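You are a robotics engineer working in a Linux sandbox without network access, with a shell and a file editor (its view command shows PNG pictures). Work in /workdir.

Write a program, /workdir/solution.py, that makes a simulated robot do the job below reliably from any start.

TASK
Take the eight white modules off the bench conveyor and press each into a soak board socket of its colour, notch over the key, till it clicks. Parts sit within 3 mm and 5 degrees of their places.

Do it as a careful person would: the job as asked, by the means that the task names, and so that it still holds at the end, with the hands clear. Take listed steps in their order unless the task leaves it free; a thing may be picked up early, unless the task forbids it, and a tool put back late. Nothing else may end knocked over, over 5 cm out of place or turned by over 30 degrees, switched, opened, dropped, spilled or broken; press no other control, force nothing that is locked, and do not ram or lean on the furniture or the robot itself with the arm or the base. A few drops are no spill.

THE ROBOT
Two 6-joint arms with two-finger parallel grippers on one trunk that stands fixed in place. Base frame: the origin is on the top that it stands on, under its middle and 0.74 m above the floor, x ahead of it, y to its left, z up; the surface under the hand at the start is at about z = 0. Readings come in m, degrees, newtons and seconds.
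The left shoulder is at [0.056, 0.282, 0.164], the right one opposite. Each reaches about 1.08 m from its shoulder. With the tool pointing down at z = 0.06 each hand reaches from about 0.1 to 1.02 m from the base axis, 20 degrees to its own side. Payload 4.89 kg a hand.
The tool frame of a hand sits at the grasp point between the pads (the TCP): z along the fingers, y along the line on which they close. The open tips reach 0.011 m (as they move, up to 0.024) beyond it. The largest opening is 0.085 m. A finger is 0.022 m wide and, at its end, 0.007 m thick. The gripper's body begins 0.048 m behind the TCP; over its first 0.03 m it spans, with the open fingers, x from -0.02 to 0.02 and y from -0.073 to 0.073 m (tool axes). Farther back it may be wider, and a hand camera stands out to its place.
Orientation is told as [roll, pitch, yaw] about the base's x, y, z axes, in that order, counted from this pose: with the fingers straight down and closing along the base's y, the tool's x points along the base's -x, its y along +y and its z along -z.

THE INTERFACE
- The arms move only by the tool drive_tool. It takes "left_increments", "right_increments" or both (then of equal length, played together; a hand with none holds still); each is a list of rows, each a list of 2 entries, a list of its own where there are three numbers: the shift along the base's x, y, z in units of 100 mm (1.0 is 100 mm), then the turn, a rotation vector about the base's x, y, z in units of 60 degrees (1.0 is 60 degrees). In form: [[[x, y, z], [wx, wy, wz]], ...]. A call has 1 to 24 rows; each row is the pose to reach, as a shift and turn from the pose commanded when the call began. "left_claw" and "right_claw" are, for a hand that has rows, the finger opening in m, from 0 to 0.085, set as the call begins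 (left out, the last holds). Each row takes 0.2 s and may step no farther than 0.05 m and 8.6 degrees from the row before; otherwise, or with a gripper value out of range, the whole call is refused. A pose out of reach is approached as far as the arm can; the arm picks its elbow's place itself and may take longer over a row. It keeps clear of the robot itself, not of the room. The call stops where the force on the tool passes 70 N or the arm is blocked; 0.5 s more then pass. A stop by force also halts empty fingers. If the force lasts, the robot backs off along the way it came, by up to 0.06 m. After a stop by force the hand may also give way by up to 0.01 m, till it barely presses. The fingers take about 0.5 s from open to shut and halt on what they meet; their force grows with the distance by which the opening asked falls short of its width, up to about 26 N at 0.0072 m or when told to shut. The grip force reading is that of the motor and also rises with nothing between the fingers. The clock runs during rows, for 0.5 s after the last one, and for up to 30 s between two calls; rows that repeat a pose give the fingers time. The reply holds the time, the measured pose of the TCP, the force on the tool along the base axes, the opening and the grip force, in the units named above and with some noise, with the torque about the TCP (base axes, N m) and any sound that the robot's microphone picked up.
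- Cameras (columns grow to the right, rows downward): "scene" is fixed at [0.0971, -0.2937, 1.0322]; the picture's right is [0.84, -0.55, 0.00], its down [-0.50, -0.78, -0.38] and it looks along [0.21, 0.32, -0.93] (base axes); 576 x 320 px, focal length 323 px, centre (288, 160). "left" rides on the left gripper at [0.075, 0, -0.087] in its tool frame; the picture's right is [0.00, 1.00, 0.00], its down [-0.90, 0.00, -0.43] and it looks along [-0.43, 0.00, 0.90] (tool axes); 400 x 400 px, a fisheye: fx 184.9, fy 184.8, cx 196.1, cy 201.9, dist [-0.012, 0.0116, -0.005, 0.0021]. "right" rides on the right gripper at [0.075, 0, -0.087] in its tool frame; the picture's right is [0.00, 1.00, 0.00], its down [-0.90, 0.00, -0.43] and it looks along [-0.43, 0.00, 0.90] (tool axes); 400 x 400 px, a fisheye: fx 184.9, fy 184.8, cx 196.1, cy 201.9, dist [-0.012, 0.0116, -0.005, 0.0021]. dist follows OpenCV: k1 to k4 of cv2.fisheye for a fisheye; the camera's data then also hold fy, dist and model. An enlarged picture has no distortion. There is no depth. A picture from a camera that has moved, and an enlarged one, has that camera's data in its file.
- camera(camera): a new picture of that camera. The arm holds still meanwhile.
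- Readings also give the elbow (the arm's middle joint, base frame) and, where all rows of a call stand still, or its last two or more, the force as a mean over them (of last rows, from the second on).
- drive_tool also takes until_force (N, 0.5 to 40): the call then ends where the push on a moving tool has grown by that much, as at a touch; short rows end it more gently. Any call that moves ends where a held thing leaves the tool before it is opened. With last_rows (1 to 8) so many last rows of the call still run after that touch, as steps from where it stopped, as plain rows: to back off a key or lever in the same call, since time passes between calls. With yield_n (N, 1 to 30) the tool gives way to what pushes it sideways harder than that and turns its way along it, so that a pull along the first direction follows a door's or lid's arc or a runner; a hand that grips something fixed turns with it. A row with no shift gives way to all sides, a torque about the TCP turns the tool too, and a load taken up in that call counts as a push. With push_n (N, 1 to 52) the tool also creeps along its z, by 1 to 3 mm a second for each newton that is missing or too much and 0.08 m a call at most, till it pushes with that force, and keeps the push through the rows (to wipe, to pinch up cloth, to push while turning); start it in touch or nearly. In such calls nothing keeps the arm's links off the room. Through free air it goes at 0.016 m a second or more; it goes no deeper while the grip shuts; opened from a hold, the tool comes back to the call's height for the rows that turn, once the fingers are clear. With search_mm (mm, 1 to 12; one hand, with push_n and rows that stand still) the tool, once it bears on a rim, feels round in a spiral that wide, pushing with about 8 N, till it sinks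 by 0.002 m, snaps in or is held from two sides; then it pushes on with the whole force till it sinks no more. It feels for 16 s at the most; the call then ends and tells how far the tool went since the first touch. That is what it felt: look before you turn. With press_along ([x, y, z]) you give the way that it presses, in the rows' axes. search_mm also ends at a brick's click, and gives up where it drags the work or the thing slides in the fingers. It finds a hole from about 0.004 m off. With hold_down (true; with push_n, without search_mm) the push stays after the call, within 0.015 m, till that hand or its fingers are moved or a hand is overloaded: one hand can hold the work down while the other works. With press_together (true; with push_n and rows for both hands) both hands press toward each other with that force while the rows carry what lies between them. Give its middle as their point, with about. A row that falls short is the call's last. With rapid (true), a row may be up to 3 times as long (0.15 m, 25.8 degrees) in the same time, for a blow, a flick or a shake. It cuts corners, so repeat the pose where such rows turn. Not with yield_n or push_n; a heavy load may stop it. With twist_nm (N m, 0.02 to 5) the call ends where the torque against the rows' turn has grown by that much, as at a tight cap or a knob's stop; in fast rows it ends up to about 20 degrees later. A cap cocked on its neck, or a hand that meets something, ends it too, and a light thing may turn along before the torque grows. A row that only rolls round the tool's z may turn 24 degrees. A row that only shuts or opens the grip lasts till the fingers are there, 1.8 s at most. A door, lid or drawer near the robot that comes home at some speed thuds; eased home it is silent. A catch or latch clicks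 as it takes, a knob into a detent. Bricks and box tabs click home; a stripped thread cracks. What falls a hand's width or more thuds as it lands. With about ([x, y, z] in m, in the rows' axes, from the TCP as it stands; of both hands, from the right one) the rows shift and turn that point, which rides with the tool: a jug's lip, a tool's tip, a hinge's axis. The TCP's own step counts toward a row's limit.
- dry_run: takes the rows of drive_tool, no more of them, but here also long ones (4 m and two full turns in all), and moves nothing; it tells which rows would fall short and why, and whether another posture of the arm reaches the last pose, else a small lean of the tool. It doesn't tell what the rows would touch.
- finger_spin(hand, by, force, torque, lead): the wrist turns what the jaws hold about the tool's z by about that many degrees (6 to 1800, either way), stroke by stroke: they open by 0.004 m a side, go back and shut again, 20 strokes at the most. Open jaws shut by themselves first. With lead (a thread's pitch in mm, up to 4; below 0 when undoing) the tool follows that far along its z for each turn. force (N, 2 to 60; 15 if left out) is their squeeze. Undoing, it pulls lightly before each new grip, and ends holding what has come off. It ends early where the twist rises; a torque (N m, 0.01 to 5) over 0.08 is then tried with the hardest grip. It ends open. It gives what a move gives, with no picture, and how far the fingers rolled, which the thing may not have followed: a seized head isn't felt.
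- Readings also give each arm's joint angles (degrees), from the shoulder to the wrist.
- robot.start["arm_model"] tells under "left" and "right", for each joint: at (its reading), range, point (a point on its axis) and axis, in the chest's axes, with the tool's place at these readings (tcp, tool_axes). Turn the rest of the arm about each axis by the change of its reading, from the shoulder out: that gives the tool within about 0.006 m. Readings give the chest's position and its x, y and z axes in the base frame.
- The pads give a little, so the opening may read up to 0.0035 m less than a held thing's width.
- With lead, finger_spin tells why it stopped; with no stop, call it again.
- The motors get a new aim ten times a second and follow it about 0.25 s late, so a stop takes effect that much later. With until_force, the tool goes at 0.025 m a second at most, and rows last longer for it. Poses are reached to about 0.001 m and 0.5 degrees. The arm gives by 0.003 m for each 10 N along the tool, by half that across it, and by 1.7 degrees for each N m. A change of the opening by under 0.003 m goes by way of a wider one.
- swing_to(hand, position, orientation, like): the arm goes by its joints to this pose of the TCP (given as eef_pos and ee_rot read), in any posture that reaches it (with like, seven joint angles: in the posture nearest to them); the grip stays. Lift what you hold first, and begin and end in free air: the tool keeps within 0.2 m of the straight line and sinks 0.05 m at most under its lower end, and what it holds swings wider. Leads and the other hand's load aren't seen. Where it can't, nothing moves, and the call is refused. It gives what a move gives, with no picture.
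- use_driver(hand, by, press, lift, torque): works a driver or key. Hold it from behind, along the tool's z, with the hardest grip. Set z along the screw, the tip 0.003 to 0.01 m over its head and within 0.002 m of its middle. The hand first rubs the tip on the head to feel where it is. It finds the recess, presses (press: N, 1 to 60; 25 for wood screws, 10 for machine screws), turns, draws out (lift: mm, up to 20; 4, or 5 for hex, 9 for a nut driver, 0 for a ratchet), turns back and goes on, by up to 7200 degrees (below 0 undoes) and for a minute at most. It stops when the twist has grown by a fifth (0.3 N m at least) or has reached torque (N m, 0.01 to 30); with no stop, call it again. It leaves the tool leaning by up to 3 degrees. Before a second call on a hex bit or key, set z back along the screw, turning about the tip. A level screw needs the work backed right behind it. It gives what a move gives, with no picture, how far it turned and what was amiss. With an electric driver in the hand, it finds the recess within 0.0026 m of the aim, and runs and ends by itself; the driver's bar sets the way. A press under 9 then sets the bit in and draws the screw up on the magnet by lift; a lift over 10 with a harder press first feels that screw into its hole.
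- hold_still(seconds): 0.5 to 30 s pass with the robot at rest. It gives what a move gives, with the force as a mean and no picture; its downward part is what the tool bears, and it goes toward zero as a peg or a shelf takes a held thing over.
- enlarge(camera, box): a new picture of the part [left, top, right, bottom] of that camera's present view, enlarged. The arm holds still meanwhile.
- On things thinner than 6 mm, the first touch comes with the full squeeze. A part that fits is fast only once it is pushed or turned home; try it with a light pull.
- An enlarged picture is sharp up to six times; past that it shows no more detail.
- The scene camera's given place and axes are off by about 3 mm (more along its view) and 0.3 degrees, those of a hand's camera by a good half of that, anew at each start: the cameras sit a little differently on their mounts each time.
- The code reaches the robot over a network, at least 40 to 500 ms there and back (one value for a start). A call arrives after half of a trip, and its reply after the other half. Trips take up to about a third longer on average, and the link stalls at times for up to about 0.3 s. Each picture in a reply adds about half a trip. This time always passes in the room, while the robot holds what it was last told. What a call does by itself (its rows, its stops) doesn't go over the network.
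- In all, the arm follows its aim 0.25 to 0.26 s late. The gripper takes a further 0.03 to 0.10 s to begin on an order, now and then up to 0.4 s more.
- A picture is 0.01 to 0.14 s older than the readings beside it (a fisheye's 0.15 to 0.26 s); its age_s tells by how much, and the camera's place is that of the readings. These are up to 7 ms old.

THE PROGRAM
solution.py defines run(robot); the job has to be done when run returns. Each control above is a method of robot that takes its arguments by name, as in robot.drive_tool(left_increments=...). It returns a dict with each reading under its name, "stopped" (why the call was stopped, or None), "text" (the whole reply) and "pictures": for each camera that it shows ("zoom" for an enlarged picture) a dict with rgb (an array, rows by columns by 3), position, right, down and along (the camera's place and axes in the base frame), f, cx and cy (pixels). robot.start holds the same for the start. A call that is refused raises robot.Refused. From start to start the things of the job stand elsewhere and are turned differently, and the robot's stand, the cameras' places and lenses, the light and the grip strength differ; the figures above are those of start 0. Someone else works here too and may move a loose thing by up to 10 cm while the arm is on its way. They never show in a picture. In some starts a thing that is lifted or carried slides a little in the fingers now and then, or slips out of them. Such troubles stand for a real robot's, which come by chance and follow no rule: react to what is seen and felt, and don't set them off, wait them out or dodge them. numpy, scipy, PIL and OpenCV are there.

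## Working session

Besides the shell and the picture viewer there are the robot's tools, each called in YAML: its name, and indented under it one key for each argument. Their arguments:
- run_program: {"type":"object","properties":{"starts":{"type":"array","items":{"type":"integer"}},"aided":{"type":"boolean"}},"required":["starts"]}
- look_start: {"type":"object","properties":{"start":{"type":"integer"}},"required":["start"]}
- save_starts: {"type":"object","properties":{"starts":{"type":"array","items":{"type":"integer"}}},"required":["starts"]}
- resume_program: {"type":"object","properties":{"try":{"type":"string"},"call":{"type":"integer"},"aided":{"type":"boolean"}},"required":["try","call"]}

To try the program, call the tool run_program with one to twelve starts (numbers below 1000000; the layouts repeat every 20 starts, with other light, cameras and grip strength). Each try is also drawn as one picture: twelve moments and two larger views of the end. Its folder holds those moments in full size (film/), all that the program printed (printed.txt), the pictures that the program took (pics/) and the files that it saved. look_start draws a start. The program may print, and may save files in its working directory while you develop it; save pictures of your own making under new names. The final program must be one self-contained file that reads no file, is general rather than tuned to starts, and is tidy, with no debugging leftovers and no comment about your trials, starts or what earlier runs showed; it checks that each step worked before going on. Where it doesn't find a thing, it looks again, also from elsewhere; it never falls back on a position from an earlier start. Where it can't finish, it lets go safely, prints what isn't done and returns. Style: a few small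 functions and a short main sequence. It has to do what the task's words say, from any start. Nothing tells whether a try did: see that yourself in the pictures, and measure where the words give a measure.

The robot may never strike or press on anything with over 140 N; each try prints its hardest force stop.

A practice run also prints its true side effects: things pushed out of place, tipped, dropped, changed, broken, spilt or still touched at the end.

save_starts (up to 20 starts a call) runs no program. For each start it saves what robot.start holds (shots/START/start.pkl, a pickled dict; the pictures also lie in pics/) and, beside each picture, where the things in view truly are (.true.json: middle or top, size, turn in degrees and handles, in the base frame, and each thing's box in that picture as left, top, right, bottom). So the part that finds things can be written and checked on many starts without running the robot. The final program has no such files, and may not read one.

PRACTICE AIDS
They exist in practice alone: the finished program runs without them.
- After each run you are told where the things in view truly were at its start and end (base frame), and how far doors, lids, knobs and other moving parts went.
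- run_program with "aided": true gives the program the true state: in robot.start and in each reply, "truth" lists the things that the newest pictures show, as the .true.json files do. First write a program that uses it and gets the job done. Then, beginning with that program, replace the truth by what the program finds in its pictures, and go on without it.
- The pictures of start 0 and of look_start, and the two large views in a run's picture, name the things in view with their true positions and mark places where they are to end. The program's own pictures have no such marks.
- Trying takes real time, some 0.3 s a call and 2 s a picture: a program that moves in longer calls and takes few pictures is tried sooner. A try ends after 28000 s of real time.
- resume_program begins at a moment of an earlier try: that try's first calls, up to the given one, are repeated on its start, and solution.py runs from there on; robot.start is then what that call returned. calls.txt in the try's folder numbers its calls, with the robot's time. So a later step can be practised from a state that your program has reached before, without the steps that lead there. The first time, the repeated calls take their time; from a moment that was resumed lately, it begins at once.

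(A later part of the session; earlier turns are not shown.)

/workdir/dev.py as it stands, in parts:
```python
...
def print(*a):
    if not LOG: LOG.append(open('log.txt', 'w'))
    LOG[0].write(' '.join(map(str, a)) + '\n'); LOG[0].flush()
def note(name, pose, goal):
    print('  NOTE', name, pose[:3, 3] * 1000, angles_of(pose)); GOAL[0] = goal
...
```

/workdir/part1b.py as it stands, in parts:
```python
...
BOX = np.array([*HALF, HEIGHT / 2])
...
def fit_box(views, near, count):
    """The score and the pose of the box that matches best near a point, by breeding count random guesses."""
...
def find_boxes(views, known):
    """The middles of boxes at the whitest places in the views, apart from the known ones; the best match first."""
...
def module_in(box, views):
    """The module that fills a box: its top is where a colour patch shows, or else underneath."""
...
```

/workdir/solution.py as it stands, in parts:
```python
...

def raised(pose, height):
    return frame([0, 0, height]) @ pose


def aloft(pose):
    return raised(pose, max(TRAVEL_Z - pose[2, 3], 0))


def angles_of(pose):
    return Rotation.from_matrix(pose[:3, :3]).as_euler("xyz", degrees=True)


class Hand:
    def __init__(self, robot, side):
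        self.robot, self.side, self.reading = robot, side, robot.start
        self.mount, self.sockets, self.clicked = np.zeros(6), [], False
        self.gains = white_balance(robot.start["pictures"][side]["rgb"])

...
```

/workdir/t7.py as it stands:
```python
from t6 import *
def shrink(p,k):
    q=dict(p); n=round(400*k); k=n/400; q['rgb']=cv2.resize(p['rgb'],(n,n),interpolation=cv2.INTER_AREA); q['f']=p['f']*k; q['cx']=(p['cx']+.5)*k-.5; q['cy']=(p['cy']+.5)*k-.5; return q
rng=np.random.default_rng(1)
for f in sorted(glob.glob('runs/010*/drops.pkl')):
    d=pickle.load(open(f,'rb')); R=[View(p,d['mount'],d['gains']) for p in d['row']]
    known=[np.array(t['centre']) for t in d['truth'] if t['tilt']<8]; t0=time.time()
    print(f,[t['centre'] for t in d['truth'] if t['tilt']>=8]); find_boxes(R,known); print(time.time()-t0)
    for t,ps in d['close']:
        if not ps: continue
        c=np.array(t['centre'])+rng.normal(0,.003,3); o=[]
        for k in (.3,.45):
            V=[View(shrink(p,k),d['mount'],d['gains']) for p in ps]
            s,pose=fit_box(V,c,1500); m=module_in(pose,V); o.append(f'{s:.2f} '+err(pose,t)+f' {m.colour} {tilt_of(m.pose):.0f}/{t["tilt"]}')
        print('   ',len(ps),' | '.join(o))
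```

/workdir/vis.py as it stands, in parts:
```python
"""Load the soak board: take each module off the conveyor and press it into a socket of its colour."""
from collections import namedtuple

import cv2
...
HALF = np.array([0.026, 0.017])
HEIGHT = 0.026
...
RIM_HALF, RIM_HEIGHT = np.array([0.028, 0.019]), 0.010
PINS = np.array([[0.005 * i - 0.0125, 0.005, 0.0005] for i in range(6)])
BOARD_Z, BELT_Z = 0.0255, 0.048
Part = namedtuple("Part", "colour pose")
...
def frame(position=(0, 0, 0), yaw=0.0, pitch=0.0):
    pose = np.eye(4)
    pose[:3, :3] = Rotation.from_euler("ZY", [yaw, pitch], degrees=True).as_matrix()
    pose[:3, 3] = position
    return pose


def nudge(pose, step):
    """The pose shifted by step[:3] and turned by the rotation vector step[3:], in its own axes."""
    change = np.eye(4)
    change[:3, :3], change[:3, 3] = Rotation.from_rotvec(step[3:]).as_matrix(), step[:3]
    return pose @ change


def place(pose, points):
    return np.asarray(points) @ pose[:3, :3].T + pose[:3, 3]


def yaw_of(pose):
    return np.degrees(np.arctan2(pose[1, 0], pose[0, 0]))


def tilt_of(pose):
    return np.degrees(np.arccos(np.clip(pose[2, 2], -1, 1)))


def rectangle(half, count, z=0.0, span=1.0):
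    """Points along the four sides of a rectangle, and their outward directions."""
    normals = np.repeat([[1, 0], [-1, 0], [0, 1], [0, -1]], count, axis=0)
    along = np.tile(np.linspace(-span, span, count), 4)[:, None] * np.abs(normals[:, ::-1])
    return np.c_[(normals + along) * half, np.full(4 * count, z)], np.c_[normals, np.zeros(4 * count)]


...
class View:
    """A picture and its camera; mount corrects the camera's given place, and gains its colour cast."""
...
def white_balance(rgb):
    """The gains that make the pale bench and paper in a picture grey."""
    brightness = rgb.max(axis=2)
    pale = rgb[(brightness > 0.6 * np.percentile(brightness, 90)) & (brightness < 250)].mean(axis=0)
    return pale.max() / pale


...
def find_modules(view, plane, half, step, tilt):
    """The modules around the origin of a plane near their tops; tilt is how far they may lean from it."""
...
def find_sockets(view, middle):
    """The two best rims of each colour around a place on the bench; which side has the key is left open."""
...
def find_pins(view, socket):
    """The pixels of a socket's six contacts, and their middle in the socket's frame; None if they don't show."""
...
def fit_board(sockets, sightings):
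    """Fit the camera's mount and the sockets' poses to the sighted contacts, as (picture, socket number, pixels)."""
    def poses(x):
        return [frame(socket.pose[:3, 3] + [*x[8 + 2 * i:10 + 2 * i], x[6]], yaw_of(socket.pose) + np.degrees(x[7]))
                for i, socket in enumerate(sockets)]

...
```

```bash
cd /workdir && sed -i "/print('box'/d" part1b.py && cat > part2.py <<'EOF'


# ---------------------------------------------------------------- the hands

# A hand's frame sits at the TCP, with z up along the fingers, y along the closing line and the camera toward -x.
CAMERA = np.array([[0, 0.903, 0.430, -0.075], [1, 0, 0, 0], [0, 0.430, -0.903, 0.087], [0, 0, 0, 1]])
TIP_REACH, PLAY, TRAVEL_Z = 0.022, 0.011, 0.122
MIDDLE = frame([0.32, 0.0, 0.16])
STILL = [[0, 0, 0], [0, 0, 0]]


class Hand:
    def __init__(self, robot, side):
        self.robot, self.side, self.reading = robot, side, robot.start
        self.mount, self.gains = np.zeros(6), white_balance(robot.start["pictures"][side]["rgb"])
        self.site, self.sockets = None, []
        self.height, self.opening, self.grip, self.clicked = TRAVEL_Z, None, None, False

    def read(self, name):
        return np.array(self.reading[f"{self.side}_{name}"])

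    @property
    def pose(self):
        pose = frame(self.read("eef_pos"))
        pose[:3, :3] = Rotation.from_euler("xyz", self.read("ee_rot"), degrees=True).as_matrix()
        return pose

    def holds(self):
        return self.opening == 0 and self.read("gripper_width") > 0.02

    def row(self, position, angles):
        turn = Rotation.from_euler("xyz", angles, degrees=True) * Rotation.from_matrix(self.pose[:3, :3]).inv()
        return [((position - self.pose[:3, 3]) * 10).tolist(), (turn.as_rotvec(degrees=True) / 60).tolist()]

    def drive(self, rows, opening=None, **options):
        if opening is not None:
            self.opening = options[f"{self.side}_claw"] = opening
        self.reading = self.robot.drive_tool(**{f"{self.side}_increments": rows}, **options)
        self.clicked |= bool(re.search("heard:.*(snap|click)", self.reading["text"]))
        return not self.reading["stopped"] and "out of reach" not in self.reading["text"]

    def move(self, goal, opening=None, **options):
        """Go in a straight line, starting and ending gently; False if the move was stopped or fell short."""
        while True:
            position, angles = self.pose[:3, 3], angles_of(self.pose)
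            shift, turn = goal[:3, 3] - position, angles_of(goal) - angles
            count = int(max(np.linalg.norm(shift) / 0.028, np.abs(turn).sum() / 5.2)) + 1
            part = min(22 / count, 1)
            shares = part * (1 - np.cos(np.linspace(0, np.pi, min(count, 22) + 1)[1:])) / 2
            done = self.drive([self.row(position + s * shift, angles + s * turn) for s in shares], opening, **options)
            done = done and np.linalg.norm(self.pose[:3, 3] - position - part * shift) < 0.008
            if part == 1 or not done:
                return done

    def settle(self, goal, tolerance):
        """Correct the arm's sideways error, as far as a few small moves can."""
        for _ in range(4):
            error = goal[:3, 3] - self.pose[:3, 3]
            if np.hypot(*error[:2]) < tolerance and abs(error[2]) < 0.002:
                break
            self.drive([[(8 * error).tolist(), [0, 0, 0]]])

    def aloft(self, pose):
        return raised(pose, max(self.height - pose[2, 3], 0))

    def rise(self):
        return self.pose[2, 3] > self.height - 0.005 or self.move(self.aloft(self.pose))

    def travel(self, goal, opening=None):
        """Rise clear of the work and go above a pose, by way of the middle if the straight line is barred."""
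        goal = self.aloft(goal)
        return self.rise() and (self.can_pass(goal) or self.move(self.aloft(MIDDLE))) and self.move(goal, opening)

    def park(self):
        """Wait high up, with the shoulder turned out of the other arm's way."""
        self.move(frame([0.48, 0.19 if self.side == "left" else -0.19, 0.56]))

    def can_pass(self, *poses):
        rows = [self.row(pose[:3, 3], angles_of(pose)) for pose in poses]
        return "fall short" not in self.robot.dry_run(**{f"{self.side}_increments": rows})["text"]

    def reaches(self, goal):
        """Whether the hand gets to a pose with a few millimetres to spare."""
        around = [frame([x, y, -0.004]) @ goal for x in (-0.005, 0.005) for y in (-0.005, 0.005)]
        return abs(yaw_of(goal)) < 165 and self.can_pass(MIDDLE, self.aloft(goal), *around)

    def look(self):
        return View(self.robot.camera(camera=self.side)["pictures"][self.side], self.mount, self.gains)

    def look_closely(self, points):
        """An enlarged picture that takes in these points."""
        place_and_axes = dict(zip(("right", "down", "along", "position"), (self.pose @ CAMERA)[:3].T))
        pixels = View({**self.robot.start["pictures"][self.side], **place_and_axes}).pixels(points)
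        middle, half = (pixels.min(axis=0) + pixels.max(axis=0)) / 2, max(np.ptp(pixels, axis=0).max() / 2, 35)
        box = np.clip(np.r_[middle - half, middle + half], [0, 0, 40, 40], [360, 360, 400, 400]).round().tolist()
        return View(self.robot.enlarge(camera=self.side, box=box)["pictures"]["zoom"], self.mount, self.gains)


# ---------------------------------------------------------------- looking round

def measure_sockets(hand, sockets):
    """See the sockets' contacts from three sides; that gives their exact poses and the camera's true mount."""
    middle = np.mean([socket.pose[:3, 3] for socket in sockets], axis=0)
    sightings, sides = [], np.zeros(len(sockets))
    for yaw, lean, ahead in ((0, 20, 0.05), (90, 0, 0), (-90, 0, 0)):
        hand.travel(frame(middle + [ahead, 0, 0.12], yaw, lean))
        for group in (range(4), range(4, 8)):
            view = hand.look_closely(np.vstack([place(sockets[i].pose, PINS * [1.9, 0, 1] + [0, y, 0])
                                                for i in group for y in (-0.014, 0.014)]))
            for i in group:
                if pins := find_pins(view, sockets[i].pose):
                    sightings.append((view.picture, i, pins[0]))
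                    sides[i] += pins[1][1]
    if np.bincount([i for _, i, _ in sightings], minlength=8).min() < 2:
        return False
    # The contacts lie in the half of a socket away from its key.
    turned = [Part(socket.colour, socket.pose @ frame(yaw=180 * (side < 0))) for socket, side in zip(sockets, sides)]
    hand.mount, poses = fit_board(turned, [(p, i, px[::-1] if sides[i] < 0 else px) for p, i, px in sightings])
    hand.sockets = [Part(socket.colour, pose) for socket, pose in zip(sockets, poses)]
    hand.site = frame(np.mean(poses, axis=0)[:3, 3] * [1, 1, 0], yaw_of(poses[0]) % 180 - 90)
    return True


def find_board(hand):
    """Look along the bench for the board, and measure it. The sockets are numbered row by row, from the right."""
    for x, y, z in ((0.34, -0.24, 0.2), (0.34, -0.12, 0.2), (0.36, -0.34, 0.2), (0.28, -0.2, 0.26), (0.34, 0.1, 0.26)):
        hand.travel(frame([x, y, z]), 0.085)
        sockets = find_sockets(hand.look(), (x - 0.05, y))
        if sockets and measure_sockets(hand, sorted(sockets, key=lambda s: s.pose[1, 3] + 0.3 * s.pose[0, 3])):
            return True
    return False


def middle_of(pose):
    return place(pose, [0, 0, -HEIGHT / 2])


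def seat_of(socket):
    return raised(socket.pose, HEIGHT)


def distinct(sightings, known):
    """One module for each line of sight that doesn't run through a known pose; the nearest sightings count."""
    modules = []
    for eye, module in sorted(sightings, key=lambda sighting: distance(sighting[0], sighting[1].pose)):
        sight = (module.pose - eye)[:3, 3] / distance(module.pose, eye)
        others = known + [other.pose for other in modules]
        if all(np.linalg.norm(np.cross((pose - eye)[:3, 3], sight)) > 0.015 for pose in others):
            modules.append(module)
    return modules


def examine(hand, middle):
    """The module that lies in any way about this point, seen from three sides; None if there is none."""
    views = []
    for yaw, ahead in ((-90, 0.04), (0, 0), (90, 0.04)):
        goal = frame(middle + [ahead, 0, 0.07], yaw)
        if hand.can_pass(MIDDLE, hand.aloft(goal)) and hand.travel(goal):
            views.append(hand.look_closely(middle + 0.09 * np.r_[np.eye(3)[:2], -np.eye(3)[:2]]))
    score, box = fit_box(views, middle, 1500) if views else (0, None)
    print('examine', middle * 1000, len(views), score, views and (box[:3, 3] * 1000, angles_of(box)))
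    return module_in(box, views) if score > 1.1 else None


def survey(hand, filled):
    """The modules that are still loose; the looking goes on until each empty socket has one."""
    seated = [seat_of(hand.sockets[i]) for i in filled]
    wanted, views, sightings = len(hand.sockets) - len(filled), [], []
    for x, y in ((0.055, 0.36), (0.055, 0.6), (0.02, 0.48), (0.02, 0.26), (0.09, 0.18), (0.02, 0.1), (0.09, 0.0),
                 (0.02, -0.08), (0.09, -0.16), (0.09, 0.42), (0.09, 0.7)):
        hand.travel(hand.site @ frame([x, y, 0.165]), 0.085)
        views.append(view := hand.look())
        plane = frame([*view.position[:2] + [0.01, 0], BELT_Z + HEIGHT])
        sightings += [(view.pose, module) for module in find_modules(view, plane, (0.18, 0.17), 0.001, 0.08)
                      if 0.015 < module.pose[2, 3] < 0.11]
        modules = distinct(sightings, seated)
        if len(modules) >= wanted:
            return modules
    for middle in find_boxes(views, [middle_of(pose) for pose in seated + [module.pose for module in modules]]):
        module = examine(hand, middle)
        known = seated + [other.pose for other in modules]
        if module and all(np.linalg.norm(middle_of(module.pose) - middle_of(pose)) > 0.02 for pose in known):
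            modules.append(module)
        if len(modules) >= wanted:
            break
    return modules


def inspect(hand, module):
    """The exact pose of an upright module from an enlarged picture, or None if it isn't there."""
    corners = np.vstack([rectangle(HALF + 0.008, 2, z)[0] for z in (0, -HEIGHT)])
    view = hand.look_closely(place(module.pose, corners))
    for found in find_modules(view, module.pose, (0.05, 0.04), 0.0004, 0.3):
        if found.colour == module.colour and distance(found.pose, module.pose) < 0.025:
            return found
    return None


# ---------------------------------------------------------------- choosing what to do

# The board, the conveyor, its end stop and the bench, as boxes (middle, half sizes) about the board's middle.
FIXTURES = [([0, 0, 0], [0.069, 0.15, BOARD_Z + RIM_HEIGHT]), ([0, 0.515, 0], [0.087, 0.3, 0.05]),
            ([0, 0.22, 0], [0.087, 0.005, 0.06]), ([0, 0, -1], [2, 2, 1])]
OUTLINE = np.vstack([rectangle(HALF, 5, z)[0] for z in (0, -HEIGHT)])

# A grip is the hand's pose in the module's frame. A job without a socket lays the module upright on the belt.
Job = namedtuple("Job", "module grip socket")
Progress = namedtuple("Progress", "filled failed_grips laid_down")


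def boxes_of(poses):
    return [(pose @ frame([0, 0, -HEIGHT / 2]), BOX) for pose in poses]


def gap(points, boxes):
    return min([(np.abs(place(np.linalg.inv(pose), points)) - half).max(axis=1).min() for pose, half in boxes] + [1])


def opening_for(grip):
    return min(2 * np.abs(grip[:3, 1]) @ BOX + PLAY, 0.085)


def gripper_points(goal, grip):
    """Points on the outside of the open gripper and its camera."""
    levels = ((-TIP_REACH, 0.011, 0.008), (-0.005, 0.011, 0.01), (0.005, 0.014, 0.02), (0.025, 0.02, 0.03))
    fingers = [rectangle([half, opening_for(grip) / 2 + thickness], 5, z)[0] for z, half, thickness in levels]
    return place(goal, np.vstack([*fingers, rectangle([0.02, 0.02], 2, 0.065)[0] + [CAMERA[0, 3], 0, 0]]))


def grips(module):
    """Ways to take a module from above, with the fingertips at its middle."""
    for turn in Rotation.create_group("O").as_rotvec():
        for lean in (0, 15, -15, 30, -30):
            grip = nudge(frame([0, 0, -HEIGHT / 2]), [0, 0, 0, *turn]) @ frame(pitch=lean) @ frame([0, 0, TIP_REACH + 0.001])
            if tilt_of(module.pose @ grip) < 36:
                yield grip


def fits_socket(grip):
    return abs(grip[1, 1]) > 0.9 and tilt_of(grip) < 20


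def righting_lean(grip):
    """The hand's lean that brings a held module nearest to upright, after the tilt that is then left."""
    return min((tilt_of(frame(pitch=lean) @ np.linalg.inv(grip)), lean) for lean in range(-25, 61, 5))


def ranked_grips(hand, modules, progress):
    """(awkwardness, module, grip) for all grips that have room and haven't failed, the easiest first."""
    fixed = [(hand.site @ frame(middle), half) for middle, half in FIXTURES]
    fixed += boxes_of(seat_of(hand.sockets[i]) for i in progress.filled)
    options = []
    for module in modules:
        obstacles = fixed + boxes_of(other.pose for other in modules if other is not module)
        for grip in grips(module):
            goal = module.pose @ grip
            room = gap(gripper_points(goal, grip), obstacles)
            failed = any(distance(goal, pose) < 0.01 and angle_between(goal, pose) < 10 for pose in progress.failed_grips)
            cost = tilt_of(grip) if fits_socket(grip) else 100 + righting_lean(grip)[0] + tilt_of(goal) / 2
            if room > -0.004 and not failed:
                options.append((round(cost + 10000 * max(0.004 - room, 0)), goal[1, 3] + abs(yaw_of(goal)) / 5000, module, grip))
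    return [(cost, module, grip) for cost, _, module, grip in sorted(options, key=lambda option: option[:2])]


def free_sockets(hand, module, modules, filled):
    """The empty sockets of a module's colour with nothing lying near, the nearest to the other arm first."""
    others = boxes_of(other.pose for other in modules if other is not module)
    other_base = frame([0.06, -0.42 if hand.side == "left" else 0.42, 0])
    free = [i for i, socket in enumerate(hand.sockets) if socket.colour == module.colour and i not in filled
            and gap(place(seat_of(socket), np.r_[OUTLINE, OUTLINE * [0.4, 1.7, 0.5]]), others) > 0.003]
    return sorted(free, key=lambda i: distance(hand.sockets[i].pose, other_base))


def choose_job(hand, modules, progress, easy_only):
    """The easiest module that this hand can seat; else one to lay upright where both hands reach it."""
    options = ranked_grips(hand, modules, progress)
    for cost, module, grip in options:
        if fits_socket(grip) and not (easy_only and cost > 10) and hand.reaches(module.pose @ grip):
            for i in free_sockets(hand, module, modules, progress.filled):
                if hand.reaches(seat_of(hand.sockets[i]) @ grip):
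                    return Job(module, grip, i)
    for _, module, grip in [] if easy_only else sorted(options, key=lambda option: option[1].pose[1, 3] > hand.site[1, 3] + 0.22):
        laid = tilt_of(module.pose) < 10 and any(distance(module.pose, pose) < 0.03 for pose in progress.laid_down)
        if not laid and hand.reaches(module.pose @ grip):
            return Job(module, grip, None)
    return None


# ---------------------------------------------------------------- picking and pressing

def pick(hand, job):
    """Take the module, after a last look at it; False if it isn't there or can't be taken."""
    module, hand.grip = job.module, job.grip
    hover = module.pose @ job.grip @ frame([0, 0, 0.038])
    if not hand.travel(hover, opening_for(job.grip)):
        return False
    if distance(hand.pose, hover) > 0.008 and not hand.move(hover, until_force=6):
        return False
    if tilt_of(module.pose) < 40:
        module = inspect(hand, module) or (module if job.socket is None else None)
    if module is None:
        return False
    goal = module.pose @ job.grip
    note('pick', module.pose, goal)
    hand.move(goal @ frame([0, 0, 0.025]), until_force=6)
    hand.settle(goal @ frame([0, 0, 0.025]), 0.0015)
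    if not hand.move(goal, until_force=6):
        return False
    hand.settle(goal, 0.0015)
    hand.drive([STILL] * 2, 0)
    return hand.holds()


def let_go(hand):
    hand.drive([STILL] * 2, opening_for(hand.grip))
    hand.move(hand.pose @ frame([0, 0, 0.035]))


def press(hand, goal):
    """Set the held module on the rim and push it home; True if it clicked or withstands a light pull."""
    hand.clicked = False
    hand.move(raised(goal, RIM_HEIGHT + 0.003), until_force=8)
    if hand.pose[2, 3] > goal[2, 3] + RIM_HEIGHT + 0.01 or not hand.holds():
        return False
    hand.settle(raised(goal, RIM_HEIGHT + 0.002), 0.0006)
    hand.drive([STILL] * 4, push_n=20, search_mm=3, press_along=[0, 0, -1])
    return hand.clicked or (not hand.move(raised(hand.pose, RIM_HEIGHT), until_force=12) and hand.holds())


def insert(hand, socket):
    """Seat the held module; before each attempt, see how it really lies in the fingers."""
    seat = seat_of(socket)
    for _ in range(3):
        if not (hand.travel(seat @ hand.grip) and hand.holds()):
            return False
        module = inspect(hand, Part(socket.colour, hand.pose @ np.linalg.inv(hand.grip)))
        if module is None:
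            return False
        hand.grip = np.linalg.inv(module.pose) @ hand.pose
        goal = seat @ hand.grip
        note('grip', hand.grip, goal)
        if not fits_socket(hand.grip):
            return False
        if (distance(hand.aloft(goal), hand.pose) > 0.006 or angle_between(goal, hand.pose) > 5) and not hand.travel(goal):
            return False
        if press(hand, goal):
            let_go(hand)
            module = inspect(hand, Part(socket.colour, seat))
            note('seated', np.linalg.inv(seat) @ module.pose if module else np.eye(4), None)
            return distance(module.pose, seat) < 0.003 if module else hand.clicked
    return False


def resting_places(hand, others):
    """Hand poses that stand the held module on the belt, the roomiest and most central first."""
    options, lean = [], righting_lean(hand.grip)[1]
    for x, y, yaw in product((0, -0.03, 0.03), np.arange(0.3, 0.72, 0.03), (-90, 90) if lean > 30 else (0, -45, 45, -90, 90)):
        goal = hand.site @ frame(yaw=yaw, pitch=lean)
        outline = place(goal @ np.linalg.inv(hand.grip), OUTLINE)
        shift = place(hand.site, [x, y, BELT_Z]) - [*outline.mean(axis=0)[:2], outline[:, 2].min()]
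        goal = frame(shift) @ goal
        room = min(gap(np.r_[outline + shift, gripper_points(goal, hand.grip)], others), 0.03)
        options.append((np.hypot(3 * x, y - 0.36) - 30 * room, goal))
    return [goal for _, goal in sorted(options, key=lambda option: option[0])]


def set_down(hand, others, progress):
    """Lay the held module on the belt, turned so that it stands upright or tips that way when it is let go."""
    for goal in resting_places(hand, boxes_of(other.pose for other in others)):
        if hand.reaches(goal):
            hand.height += 0.02 * (tilt_of(goal) > 20)
            if hand.travel(goal):
                hand.move(raised(goal, -0.008), until_force=3)
                progress.laid_down.append(goal @ np.linalg.inv(hand.grip))
                return
    hand.move(raised(hand.pose, -hand.pose[2, 3]), until_force=3)


def do_job(hand, job, others, progress):
    """True if the module ended in its socket; in any case the hand ends empty."""
    tops = [place(module.pose, OUTLINE)[:, 2].max() for module in others]
    hanging = -place(np.linalg.inv(job.grip), OUTLINE)[:, 2].min()
    hand.height = max(tops + [BELT_Z + HEIGHT]) + hanging + 0.012
    if not pick(hand, job):
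        progress.failed_grips.append(job.module.pose @ job.grip)
    elif job.socket is not None and insert(hand, hand.sockets[job.socket]):
        progress.filled.add(job.socket)
        return True
    if hand.holds():
        set_down(hand, others, progress)
    let_go(hand)
    hand.height = MIDDLE[2, 3]
    return False


def take_turn(hand, progress, easy_only):
    """Do the jobs that this hand can; after each one that didn't end in a socket, look round afresh."""
    for _ in range(8):
        modules = survey(hand, progress.filled)
        print('survey', [(m.colour, (m.pose[:3, 3] * 1000).round().tolist(), round(yaw_of(m.pose)), round(tilt_of(m.pose))) for m in modules])
        while job := choose_job(hand, modules, progress, easy_only):
            modules = [module for module in modules if module is not job.module]
            print('job', job.module.colour, job.socket, angles_of(job.grip))
            if not do_job(hand, job, modules, progress):
                print('MISHAP' if job.socket is not None else 'LAID')
                break
        else:
            return


def run(robot):
    hands = [Hand(robot, "right"), Hand(robot, "left")]
    progress = Progress(set(), [], [])
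    for hand in hands:
        hand.move(raised(hand.pose, 0.1))
        hand.park()
    for hand in hands:
        hand.move(MIDDLE)
        find_board(hand)
        print('board', hand.mount * 1000, hand.sockets[0].pose[:3, 3] * 1000, yaw_of(hand.sockets[0].pose))
        hand.travel(MIDDLE)
        hand.park()
    for turn, hand in enumerate(hands[::-1] * 3):
        if hand.sockets and len(progress.filled) < 8:
            hand.move(MIDDLE)
            take_turn(hand, progress, easy_only=turn == 0)
            hand.travel(MIDDLE)
            hand.park()
    print('filled', progress.filled)
EOF
python - <<'EOF'
s=open('/workdir/part1.py').read()
s=s.replace('from collections import namedtuple\n','import re\nfrom collections import namedtuple\nfrom itertools import product\n')
s=s.replace('''def yaw_of(pose):''','''def raised(pose, height):
    return frame([0, 0, height]) @ pose


def distance(pose, other):
    return np.linalg.norm(pose[:3, 3] - other[:3, 3])


def angle_between(pose, other):
    return np.degrees(Rotation.from_matrix(pose[:3, :3].T @ other[:3, :3]).magnitude())


def angles_of(pose):
    return Rotation.from_matrix(pose[:3, :3]).as_euler("xyz", degrees=True)


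def yaw_of(pose):''')
open('/workdir/part1.py','w').write(s)
EOF
cat > b.sh <<'EOF'
cd /workdir; cat part1.py part1b.py > vis.py; cat part1.py part1b.py part2.py $1 dev.py > solution.py; python -c "import solution"; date
EOF
bash b.sh
cat > t9.py <<'EOF'
# offline check of the grip ranking on the drop data
from solution import *
import builtins,glob,time
from t7s import shrink
class H: side='left'
for f in sorted(glob.glob('runs/010*/drops.pkl')):
    d=pickle.load(open(f,'rb')); h=H(); h.sockets=[Part(*s) for s in d['sockets']]
    h.site=frame(np.mean([s.pose for s in h.sockets],axis=0)[:3,3]*[1,1,0],yaw_of(h.sockets[0].pose)%180-90)
    ms=[]
    for t,ps in d['close']:
        if ps:
            V=[View(shrink(p,.4),d['mount'],d['gains']) for p in ps]; ms.append(module_in(fit_box(V,np.array(t['centre']),600)[1],V))
    t0=time.time(); o=ranked_grips(h,ms,Progress(d['filled'],[],[])); builtins.print(f,time.time()-t0)
    for m in ms:
        builtins.print(' ',m.colour,(middle_of(m.pose)-h.site[:3,3])*1000,round(tilt_of(m.pose)),[(c,'xyz'[np.abs(g[:3,1]).argmax()],angles_of(m.pose@g).round().tolist(),round(righting_lean(g)[0])) for c,mm,g in o if mm is m][:3])
    h.grip=o[-1][2]; t0=time.time(); r=resting_places(h,boxes_of(m.pose for m in ms)); builtins.print(time.time()-t0,r[0][:3,3],angles_of(r[0]))
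EOF
sed -n 2,3p t7.py | sed '1i import cv2' > t7s.py; python t9.py
```

```text
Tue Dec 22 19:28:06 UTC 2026
runs/010_start15/drops.pkl 0.04954862594604492
  blue [-105.07   95.86   24.62] 30 [(0, 'y', [-0.0, -30.0, 21.0], 0), (0, 'y', [0.0, 30.0, -159.0], 0), (15, 'y', [-0.0, -15.0, 21.0], 0)]
  None [ 33.56 177.77  19.43] 104 [(137, 'x', [-0.0, -14.0, -91.0], 30), (146, 'x', [-0.0, 1.0, -91.0], 45), (168, 'x', [-0.0, 16.0, -91.0], 60)]
  None [116.92  99.15  16.38] 91 [(116, 'x', [-2.0, -31.0, 13.0], 0), (123, 'x', [-1.0, -16.0, 13.0], 15), (131, 'x', [-1.0, -1.0, 13.0], 30)]
0.05504298210144043 [0.27 0.06 0.09] [ -0.   -25.    -0.08]
runs/010_start2/drops.pkl 0.04834580421447754
  purple [-227.68  367.51   17.75] 88 [(114, 'x', [-1.0, -28.0, -60.0], 0), (121, 'x', [-1.0, -13.0, -60.0], 15), (131, 'x', [-1.0, 2.0, -60.0], 30)]
  orange [   8.54 -101.7    46.67] 19 [(0, 'y', [-3.0, -19.0, 1.0], 0), (0, 'y', [3.0, 19.0, -179.0], 0), (15, 'y', [-3.0, -4.0, 0.0], 0)]
  None [-71.19 188.71  19.61] 153 [(264, 'x', [-20.0, -11.0, 127.0], 90), (287, 'x', [-20.0, 3.0, 122.0], 105), (299, 'x', [20.0, 11.0, -53.0], 125)]
0.023773193359375 [0.28 0.04 0.08] [  0.    60.   -89.83]
runs/010_start7/drops.pkl 0.017534494400024414
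  green [-38.88 192.55  26.8 ] 82 [(143, 'y', [0.0, -22.0, 65.0], 0), (178, 'y', [-0.0, 22.0, -115.0], 35), (195, 'y', [0.0, -7.0, 65.0], 15)]
0.048459768295288086 [0.28 0.16 0.1 ] [ -0.   -25.     0.01]
runs/010_start8/drops.pkl 0.04894542694091797
  purple [ 0.49 39.03 44.04] 21 [(59, 'y', [21.0, -1.0, -89.0], 0), (59, 'y', [-21.0, 1.0, 91.0], 0), (103, 'x', [-1.0, -6.0, 1.0], 0)]
  None [   0.15 -123.05   50.87] 152 [(177, 'x', [-8.0, -32.0, -170.0], 60), (194, 'x', [-7.0, -3.0, -174.0], 90), (212, 'x', [8.0, 32.0, 10.0], 95)]
  green [ 46.86 182.59  20.05] 84 [(112, 'x', [-2.0, -24.0, 77.0], 0), (120, 'x', [-1.0, -9.0, 76.0], 15), (137, 'x', [-1.0, 6.0, 76.0], 30)]
0.055956125259399414 [0.27 0.16 0.09] [  0. -25.  -0.]
```

```bash
cd /workdir && cat b.sh && cat part1.py
```

```text
cd /workdir; cat part1.py part1b.py > vis.py; cat part1.py part1b.py part2.py $1 dev.py > solution.py; python -c "import solution"; date
"""Load the soak board: take each module off the conveyor and press it into a socket of its colour."""
import re
from collections import namedtuple
from itertools import product

import cv2
import numpy as np
from scipy.ndimage import map_coordinates
from scipy.optimize import least_squares
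from scipy.spatial.transform import Rotation

# A module's frame sits in the middle of its top face: the colour patch toward -x, the notch toward -y.
HALF = np.array([0.026, 0.017])
HEIGHT = 0.026
BEVEL = 0.002
PATCH_MIDDLE, PATCH_HALF = np.array([-0.0155, 0.0]), np.array([0.0075, 0.014])
HUES = {"orange": 30, "blue": 218, "purple": 278, "green": 138}

# A socket's frame sits in the middle of its floor, with the key toward -y.
RIM_HALF, RIM_HEIGHT = np.array([0.028, 0.019]), 0.010
PINS = np.array([[0.005 * i - 0.0125, 0.005, 0.0005] for i in range(6)])
BOARD_Z, BELT_Z = 0.0255, 0.048

Part = namedtuple("Part", "colour pose")


# ---------------------------------------------------------------- poses

def frame(position=(0, 0, 0), yaw=0.0, pitch=0.0):
    pose = np.eye(4)
    pose[:3, :3] = Rotation.from_euler("ZY", [yaw, pitch], degrees=True).as_matrix()
    pose[:3, 3] = position
    return pose


def nudge(pose, step):
    """The pose shifted by step[:3] and turned by the rotation vector step[3:], in its own axes."""
    change = np.eye(4)
    change[:3, :3], change[:3, 3] = Rotation.from_rotvec(step[3:]).as_matrix(), step[:3]
    return pose @ change


def place(pose, points):
    return np.asarray(points) @ pose[:3, :3].T + pose[:3, 3]


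def raised(pose, height):
    return frame([0, 0, height]) @ pose


def distance(pose, other):
    return np.linalg.norm(pose[:3, 3] - other[:3, 3])


def angle_between(pose, other):
    return np.degrees(Rotation.from_matrix(pose[:3, :3].T @ other[:3, :3]).magnitude())


def angles_of(pose):
    return Rotation.from_matrix(pose[:3, :3]).as_euler("xyz", degrees=True)


def yaw_of(pose):
    return np.degrees(np.arctan2(pose[1, 0], pose[0, 0]))


def tilt_of(pose):
    return np.degrees(np.arccos(np.clip(pose[2, 2], -1, 1)))


def rectangle(half, count, z=0.0, span=1.0):
    """Points along the four sides of a rectangle, and their outward directions."""
    normals = np.repeat([[1, 0], [-1, 0], [0, 1], [0, -1]], count, axis=0)
    along = np.tile(np.linspace(-span, span, count), 4)[:, None] * np.abs(normals[:, ::-1])
    return np.c_[(normals + along) * half, np.full(4 * count, z)], np.c_[normals, np.zeros(4 * count)]


# ---------------------------------------------------------------- pictures

class View:
    """A picture and its camera; mount corrects the camera's given place, and gains its colour cast."""

    def __init__(self, picture, mount=np.zeros(6), gains=None):
        self.picture, self.rgb = picture, picture["rgb"]
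        if gains is not None:
            self.rgb = np.minimum(self.rgb * gains, 255).astype(np.uint8)
        given = np.eye(4)
        given[:3] = np.array([picture[key] for key in ("right", "down", "along", "position")]).T
        self.pose = nudge(given, mount)
        self.position = self.pose[:3, 3]

    def pixels(self, points):
        lens = self.picture
        local = (np.asarray(points) - self.position) @ self.pose[:3, :3]
        if "dist" in lens:
            radius = np.hypot(local[..., 0], local[..., 1]) + 1e-12
            angle = np.arctan2(radius, local[..., 2])
            scale = angle * np.polyval([*lens["dist"][::-1], 1], angle ** 2) / radius
        else:
            scale = 1 / np.maximum(local[..., 2], 1e-6)
        return local[..., :2] * scale[..., None] * [lens["f"], lens.get("fy", lens["f"])] + [lens["cx"], lens["cy"]]

    def flatten(self, plane, half, step):
        """The picture laid onto the xy plane of a frame, and the frame's points under its pixels."""
        x, y = (np.arange(-round(h / step), round(h / step) + 1) * step for h in half)
        points = np.stack([*np.meshgrid(x, y), np.zeros((len(y), len(x)))], axis=-1)
        pixels = self.pixels(place(plane, points)).astype(np.float32)
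        return cv2.remap(self.rgb, pixels, None, cv2.INTER_LINEAR), points


def white_balance(rgb):
    """The gains that make the pale bench and paper in a picture grey."""
    brightness = rgb.max(axis=2)
    pale = rgb[(brightness > 0.6 * np.percentile(brightness, 90)) & (brightness < 250)].mean(axis=0)
    return pale.max() / pale


def sample(image, pixels):
    return map_coordinates(image, [pixels[..., 1], pixels[..., 0]], output=float, order=1, mode="nearest")


def colour_strength(rgb, colour):
    """How strongly each pixel shows this colour, from 0 to 1."""
    hue, saturation, value = cv2.split(cv2.cvtColor(rgb.astype(np.float32) / 255, cv2.COLOR_RGB2HSV))
    return saturation * value * (np.abs(hue - HUES[colour]) < 27) * (saturation > 0.22)


# ---------------------------------------------------------------- finding modules

def module_edges(pose, eye):
    """Points on the patch's border and on the outline seen from eye, each with its way out of the white."""
    patch, inward = rectangle(PATCH_HALF, 12, span=0.8)
    patch[:, :2] += PATCH_MIDDLE
    outline, outward = rectangle(HALF, 12, -BEVEL, span=0.8)
    to_eye = place(np.linalg.inv(pose), eye) - outline
    beyond = (to_eye * outward).sum(axis=1)
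    outline[beyond > 0, 2] = -HEIGHT
    hidden_bevel = -beyond > to_eye[:, 2]
    outline[hidden_bevel] += ([0, 0, 1] - outward[hidden_bevel]) * BEVEL
    return np.r_[patch, outline], np.r_[-inward, outward]


def find_edges(view, white, points, ways, reach):
    """Where the white falls off near each point: the pixel, the direction across the edge, and whether it is clear."""
    start = view.pixels(points)
    across = view.pixels(points + 0.001 * ways) - start
    size = np.linalg.norm(across, axis=1, keepdims=True)
    spacing = np.maximum(size * reach * 1000, 2.0) / 20
    across /= size
    profile = sample(white, start[:, None] + np.arange(-20, 21)[:, None] * (across * spacing)[:, None])
    fall = np.maximum(profile[:, :-1] - profile[:, 1:], 0)
    steps = np.arange(-19.5, 20)
    peak = steps[np.argmax(fall * np.exp(-(steps / 25) ** 2), axis=1)]
    fall *= np.abs(steps - peak[:, None]) * spacing < 2.0
    offset = (fall ** 2 * steps).sum(axis=1) / ((fall ** 2).sum(axis=1) + 1e-9)
    return start + offset[:, None] * spacing * across, across, fall.sum(axis=1) > 20


def fit_module(view, guess, leeway):
    """Fit the module's edges to the picture; leeway is the expected error of the guess, axis by axis.
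    Gives the pose and the shares of the patch's border and of the outline that agree with it."""
    white, step = view.rgb.min(axis=2), np.zeros(6)
    for reach, count in ((0.0025, 48), (0.0025, 96), (0.002, 96), (0.001, 96), (0.0007, 96)):
        pose = nudge(guess, step)
        points, ways = (a[:count] for a in module_edges(pose, view.position))
        tangents = np.cross(ways, [0, 0, 1])
        found, across, clear = find_edges(view, white, place(pose, points), ways @ pose[:3, :3].T, reach)
        along = view.pixels(place(pose, points + 0.001 * tangents)) - view.pixels(place(pose, points))
        normal = along[:, ::-1] * [1, -1] / np.linalg.norm(along, axis=1, keepdims=True)

        def misses(step):
            return ((view.pixels(place(nudge(guess, step), points)) - found) * normal).sum(axis=1)

        step = least_squares(lambda s: np.r_[misses(s)[clear], s / leeway], step, loss="cauchy", f_scale=0.7,
                             x_scale=leeway, max_nfev=12).x
    agrees = clear & (np.abs(misses(step)) < 1.2)
    return nudge(guess, step), agrees[:48].mean(), agrees[48:].mean()


def label_mismatch(view, pose):
    """How far the top face is from showing a barcode on plain white; 0 is a perfect match."""
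    white = view.rgb.min(axis=2)
    blank = rectangle([0.0135, 0.0115], 8)[0] + [0.008, 0.001, 0]
    barcode = rectangle([0.008, 0.002], 25)[0] + [0.009, -0.002, 0]
    blank, barcode = (sample(white, view.pixels(place(pose, points))) for points in (blank, barcode))
    level = max(np.median(blank), 0.45 * np.percentile(white[::4, ::4], 99))
    return np.abs(blank / level - 1).mean() + abs(barcode.mean() / level - 0.68)


def find_patches(view, plane, half, step):
    """The colour patches that show around the origin of a plane, as poses parallel to it."""
    flat, points = view.flatten(plane, half, step)
    for colour in HUES:
        mask = (colour_strength(flat, colour) > 0.2).astype(np.uint8)
        for contour in cv2.findContours(mask, cv2.RETR_LIST, cv2.CHAIN_APPROX_NONE)[0]:
            middle, sides, angle = cv2.minAreaRect(contour)
            short, long = np.sort(sides) * step + step / 2
            scale = long / (2 * PATCH_HALF[1])
            if 0.5 < scale < 1.4 and 1.3 < long / short < 3.2 and cv2.contourArea(contour) > 0.65 * np.prod(sides):
                seen = place(plane, points[0, 0] + [middle[0] * step, middle[1] * step, 0])
                pose = plane @ frame(yaw=angle + 90 * (sides[0] > sides[1]))
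                pose[:3, 3] = view.position + (seen - view.position) / scale
                yield Part(colour, pose)


def find_modules(view, plane, half, step, tilt):
    """The modules around the origin of a plane near their tops; tilt is how far they may lean from it."""
    found = []
    for colour, patch in find_patches(view, plane, half, step):
        fits = []
        for turn in (0, 180):
            guess = patch @ frame(yaw=turn) @ frame([-PATCH_MIDDLE[0], 0, 0])
            pose, border, outline = fit_module(view, guess, np.array([0.01, 0.01, 0.01, tilt, tilt, 0.2]))
            mismatch = label_mismatch(view, pose)
            if border > 0.7 and outline > 0.2 and mismatch < 0.35:
                fits.append((outline - 2 * mismatch, pose))
        if fits:
            found.append(Part(colour, max(fits, key=lambda fit: fit[0])[1]))
    return found


# ---------------------------------------------------------------- finding sockets

def find_sockets(view, middle):
    """The two best rims of each colour around a place on the bench; which side has the key is left open."""
    step = 0.0015
    plane = frame([*middle, BOARD_Z + RIM_HEIGHT])
    flat, points = view.flatten(plane, (0.16, 0.28), step)
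    strengths = {colour: colour_strength(flat, colour) ** 2 + np.float32(0.005) * (flat[..., 0] % 2) for colour in HUES}
    grid = np.stack(np.meshgrid(*[np.arange(-26, 27) * step] * 2), axis=-1)
    middles = place(plane, points[26:-26, 26:-26]) - [0, 0, RIM_HEIGHT]
    best = (0, [])
    for yaw in range(-180, 0, 3):
        off_rim = (np.abs(grid @ frame(yaw=yaw)[:2, :2]) - RIM_HALF).max(axis=-1)
        template = (np.exp(-(off_rim / 0.0022) ** 2) - 0.3) * (np.abs(off_rim) < 0.009)
        scores, sockets, free = [], [], np.ones(middles.shape[:2], np.uint8)
        for colour, strength in strengths.items():
            match = cv2.matchTemplate(strength, template.astype(np.float32), cv2.TM_CCOEFF_NORMED)
            for _ in range(2):
                _, score, _, (column, row) = cv2.minMaxLoc(match, free)
                cv2.circle(free, (column, row), 40, 0, -1)
                scores.append(score)
                sockets.append(Part(colour, frame(middles[row, column], yaw)))
        best = max(best, (sum(scores), sockets if min(scores) > 0.3 else []), key=lambda b: b[0])
    return best[1]


def find_pins(view, socket):
    """The pixels of a socket's six contacts, and their middle in the socket's frame; None if they don't show."""
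    step = 0.00025
    plane = socket @ frame([0, 0, PINS[0, 2]])
    flat, points = view.flatten(plane, (0.025, 0.015), step)
    red = flat[..., 0].astype(np.float32)
    strip = np.stack(np.meshgrid(np.arange(-68, 69), np.arange(-13, 14)), axis=-1) * step
    nearest = np.linalg.norm(strip[..., None, :] - PINS[:, :2] * [1, 0], axis=-1).min(axis=-1)
    match = cv2.matchTemplate(red, np.exp(-(nearest / 0.0012) ** 2).astype(np.float32), cv2.TM_CCOEFF_NORMED)
    _, score, _, (column, row) = cv2.minMaxLoc(match)
    if score < 0.7:
        return None
    spots = []
    for offset in np.round(PINS[:, 0] / step).astype(int) + column + 68:
        window = np.s_[row + 4:row + 23, offset - 9:offset + 10]
        weight = np.maximum(red[window] - (0.35 * red[window].max() + 0.65 * np.median(red[window])), 0)
        spots.append((points[window] * weight[..., None]).sum(axis=(0, 1)) / weight.sum())
    return view.pixels(place(plane, spots)), np.mean(spots, axis=0)


def fit_board(sockets, sightings):
    """Fit the camera's mount and the sockets' poses to the sighted contacts, as (picture, socket number, pixels)."""
    def poses(x):
        return [frame(socket.pose[:3, 3] + [*x[8 + 2 * i:10 + 2 * i], x[6]], yaw_of(socket.pose) + np.degrees(x[7]))
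                for i, socket in enumerate(sockets)]

    def misses(x):
        board = poses(x)
        seen = [View(picture, x[:6]).pixels(place(board[i], PINS)) - pixels for picture, i, pixels in sightings]
        return np.r_[np.ravel(seen), 0.5 * x / leeway]

    leeway = np.r_[[0.002] * 3, [0.004] * 3, 0.002, 0.1, [0.02] * 2 * len(sockets)]
    x = least_squares(misses, np.zeros(len(leeway)), loss="soft_l1", f_scale=0.5, x_scale=leeway, max_nfev=15).x
    return x[:6], poses(x)
```

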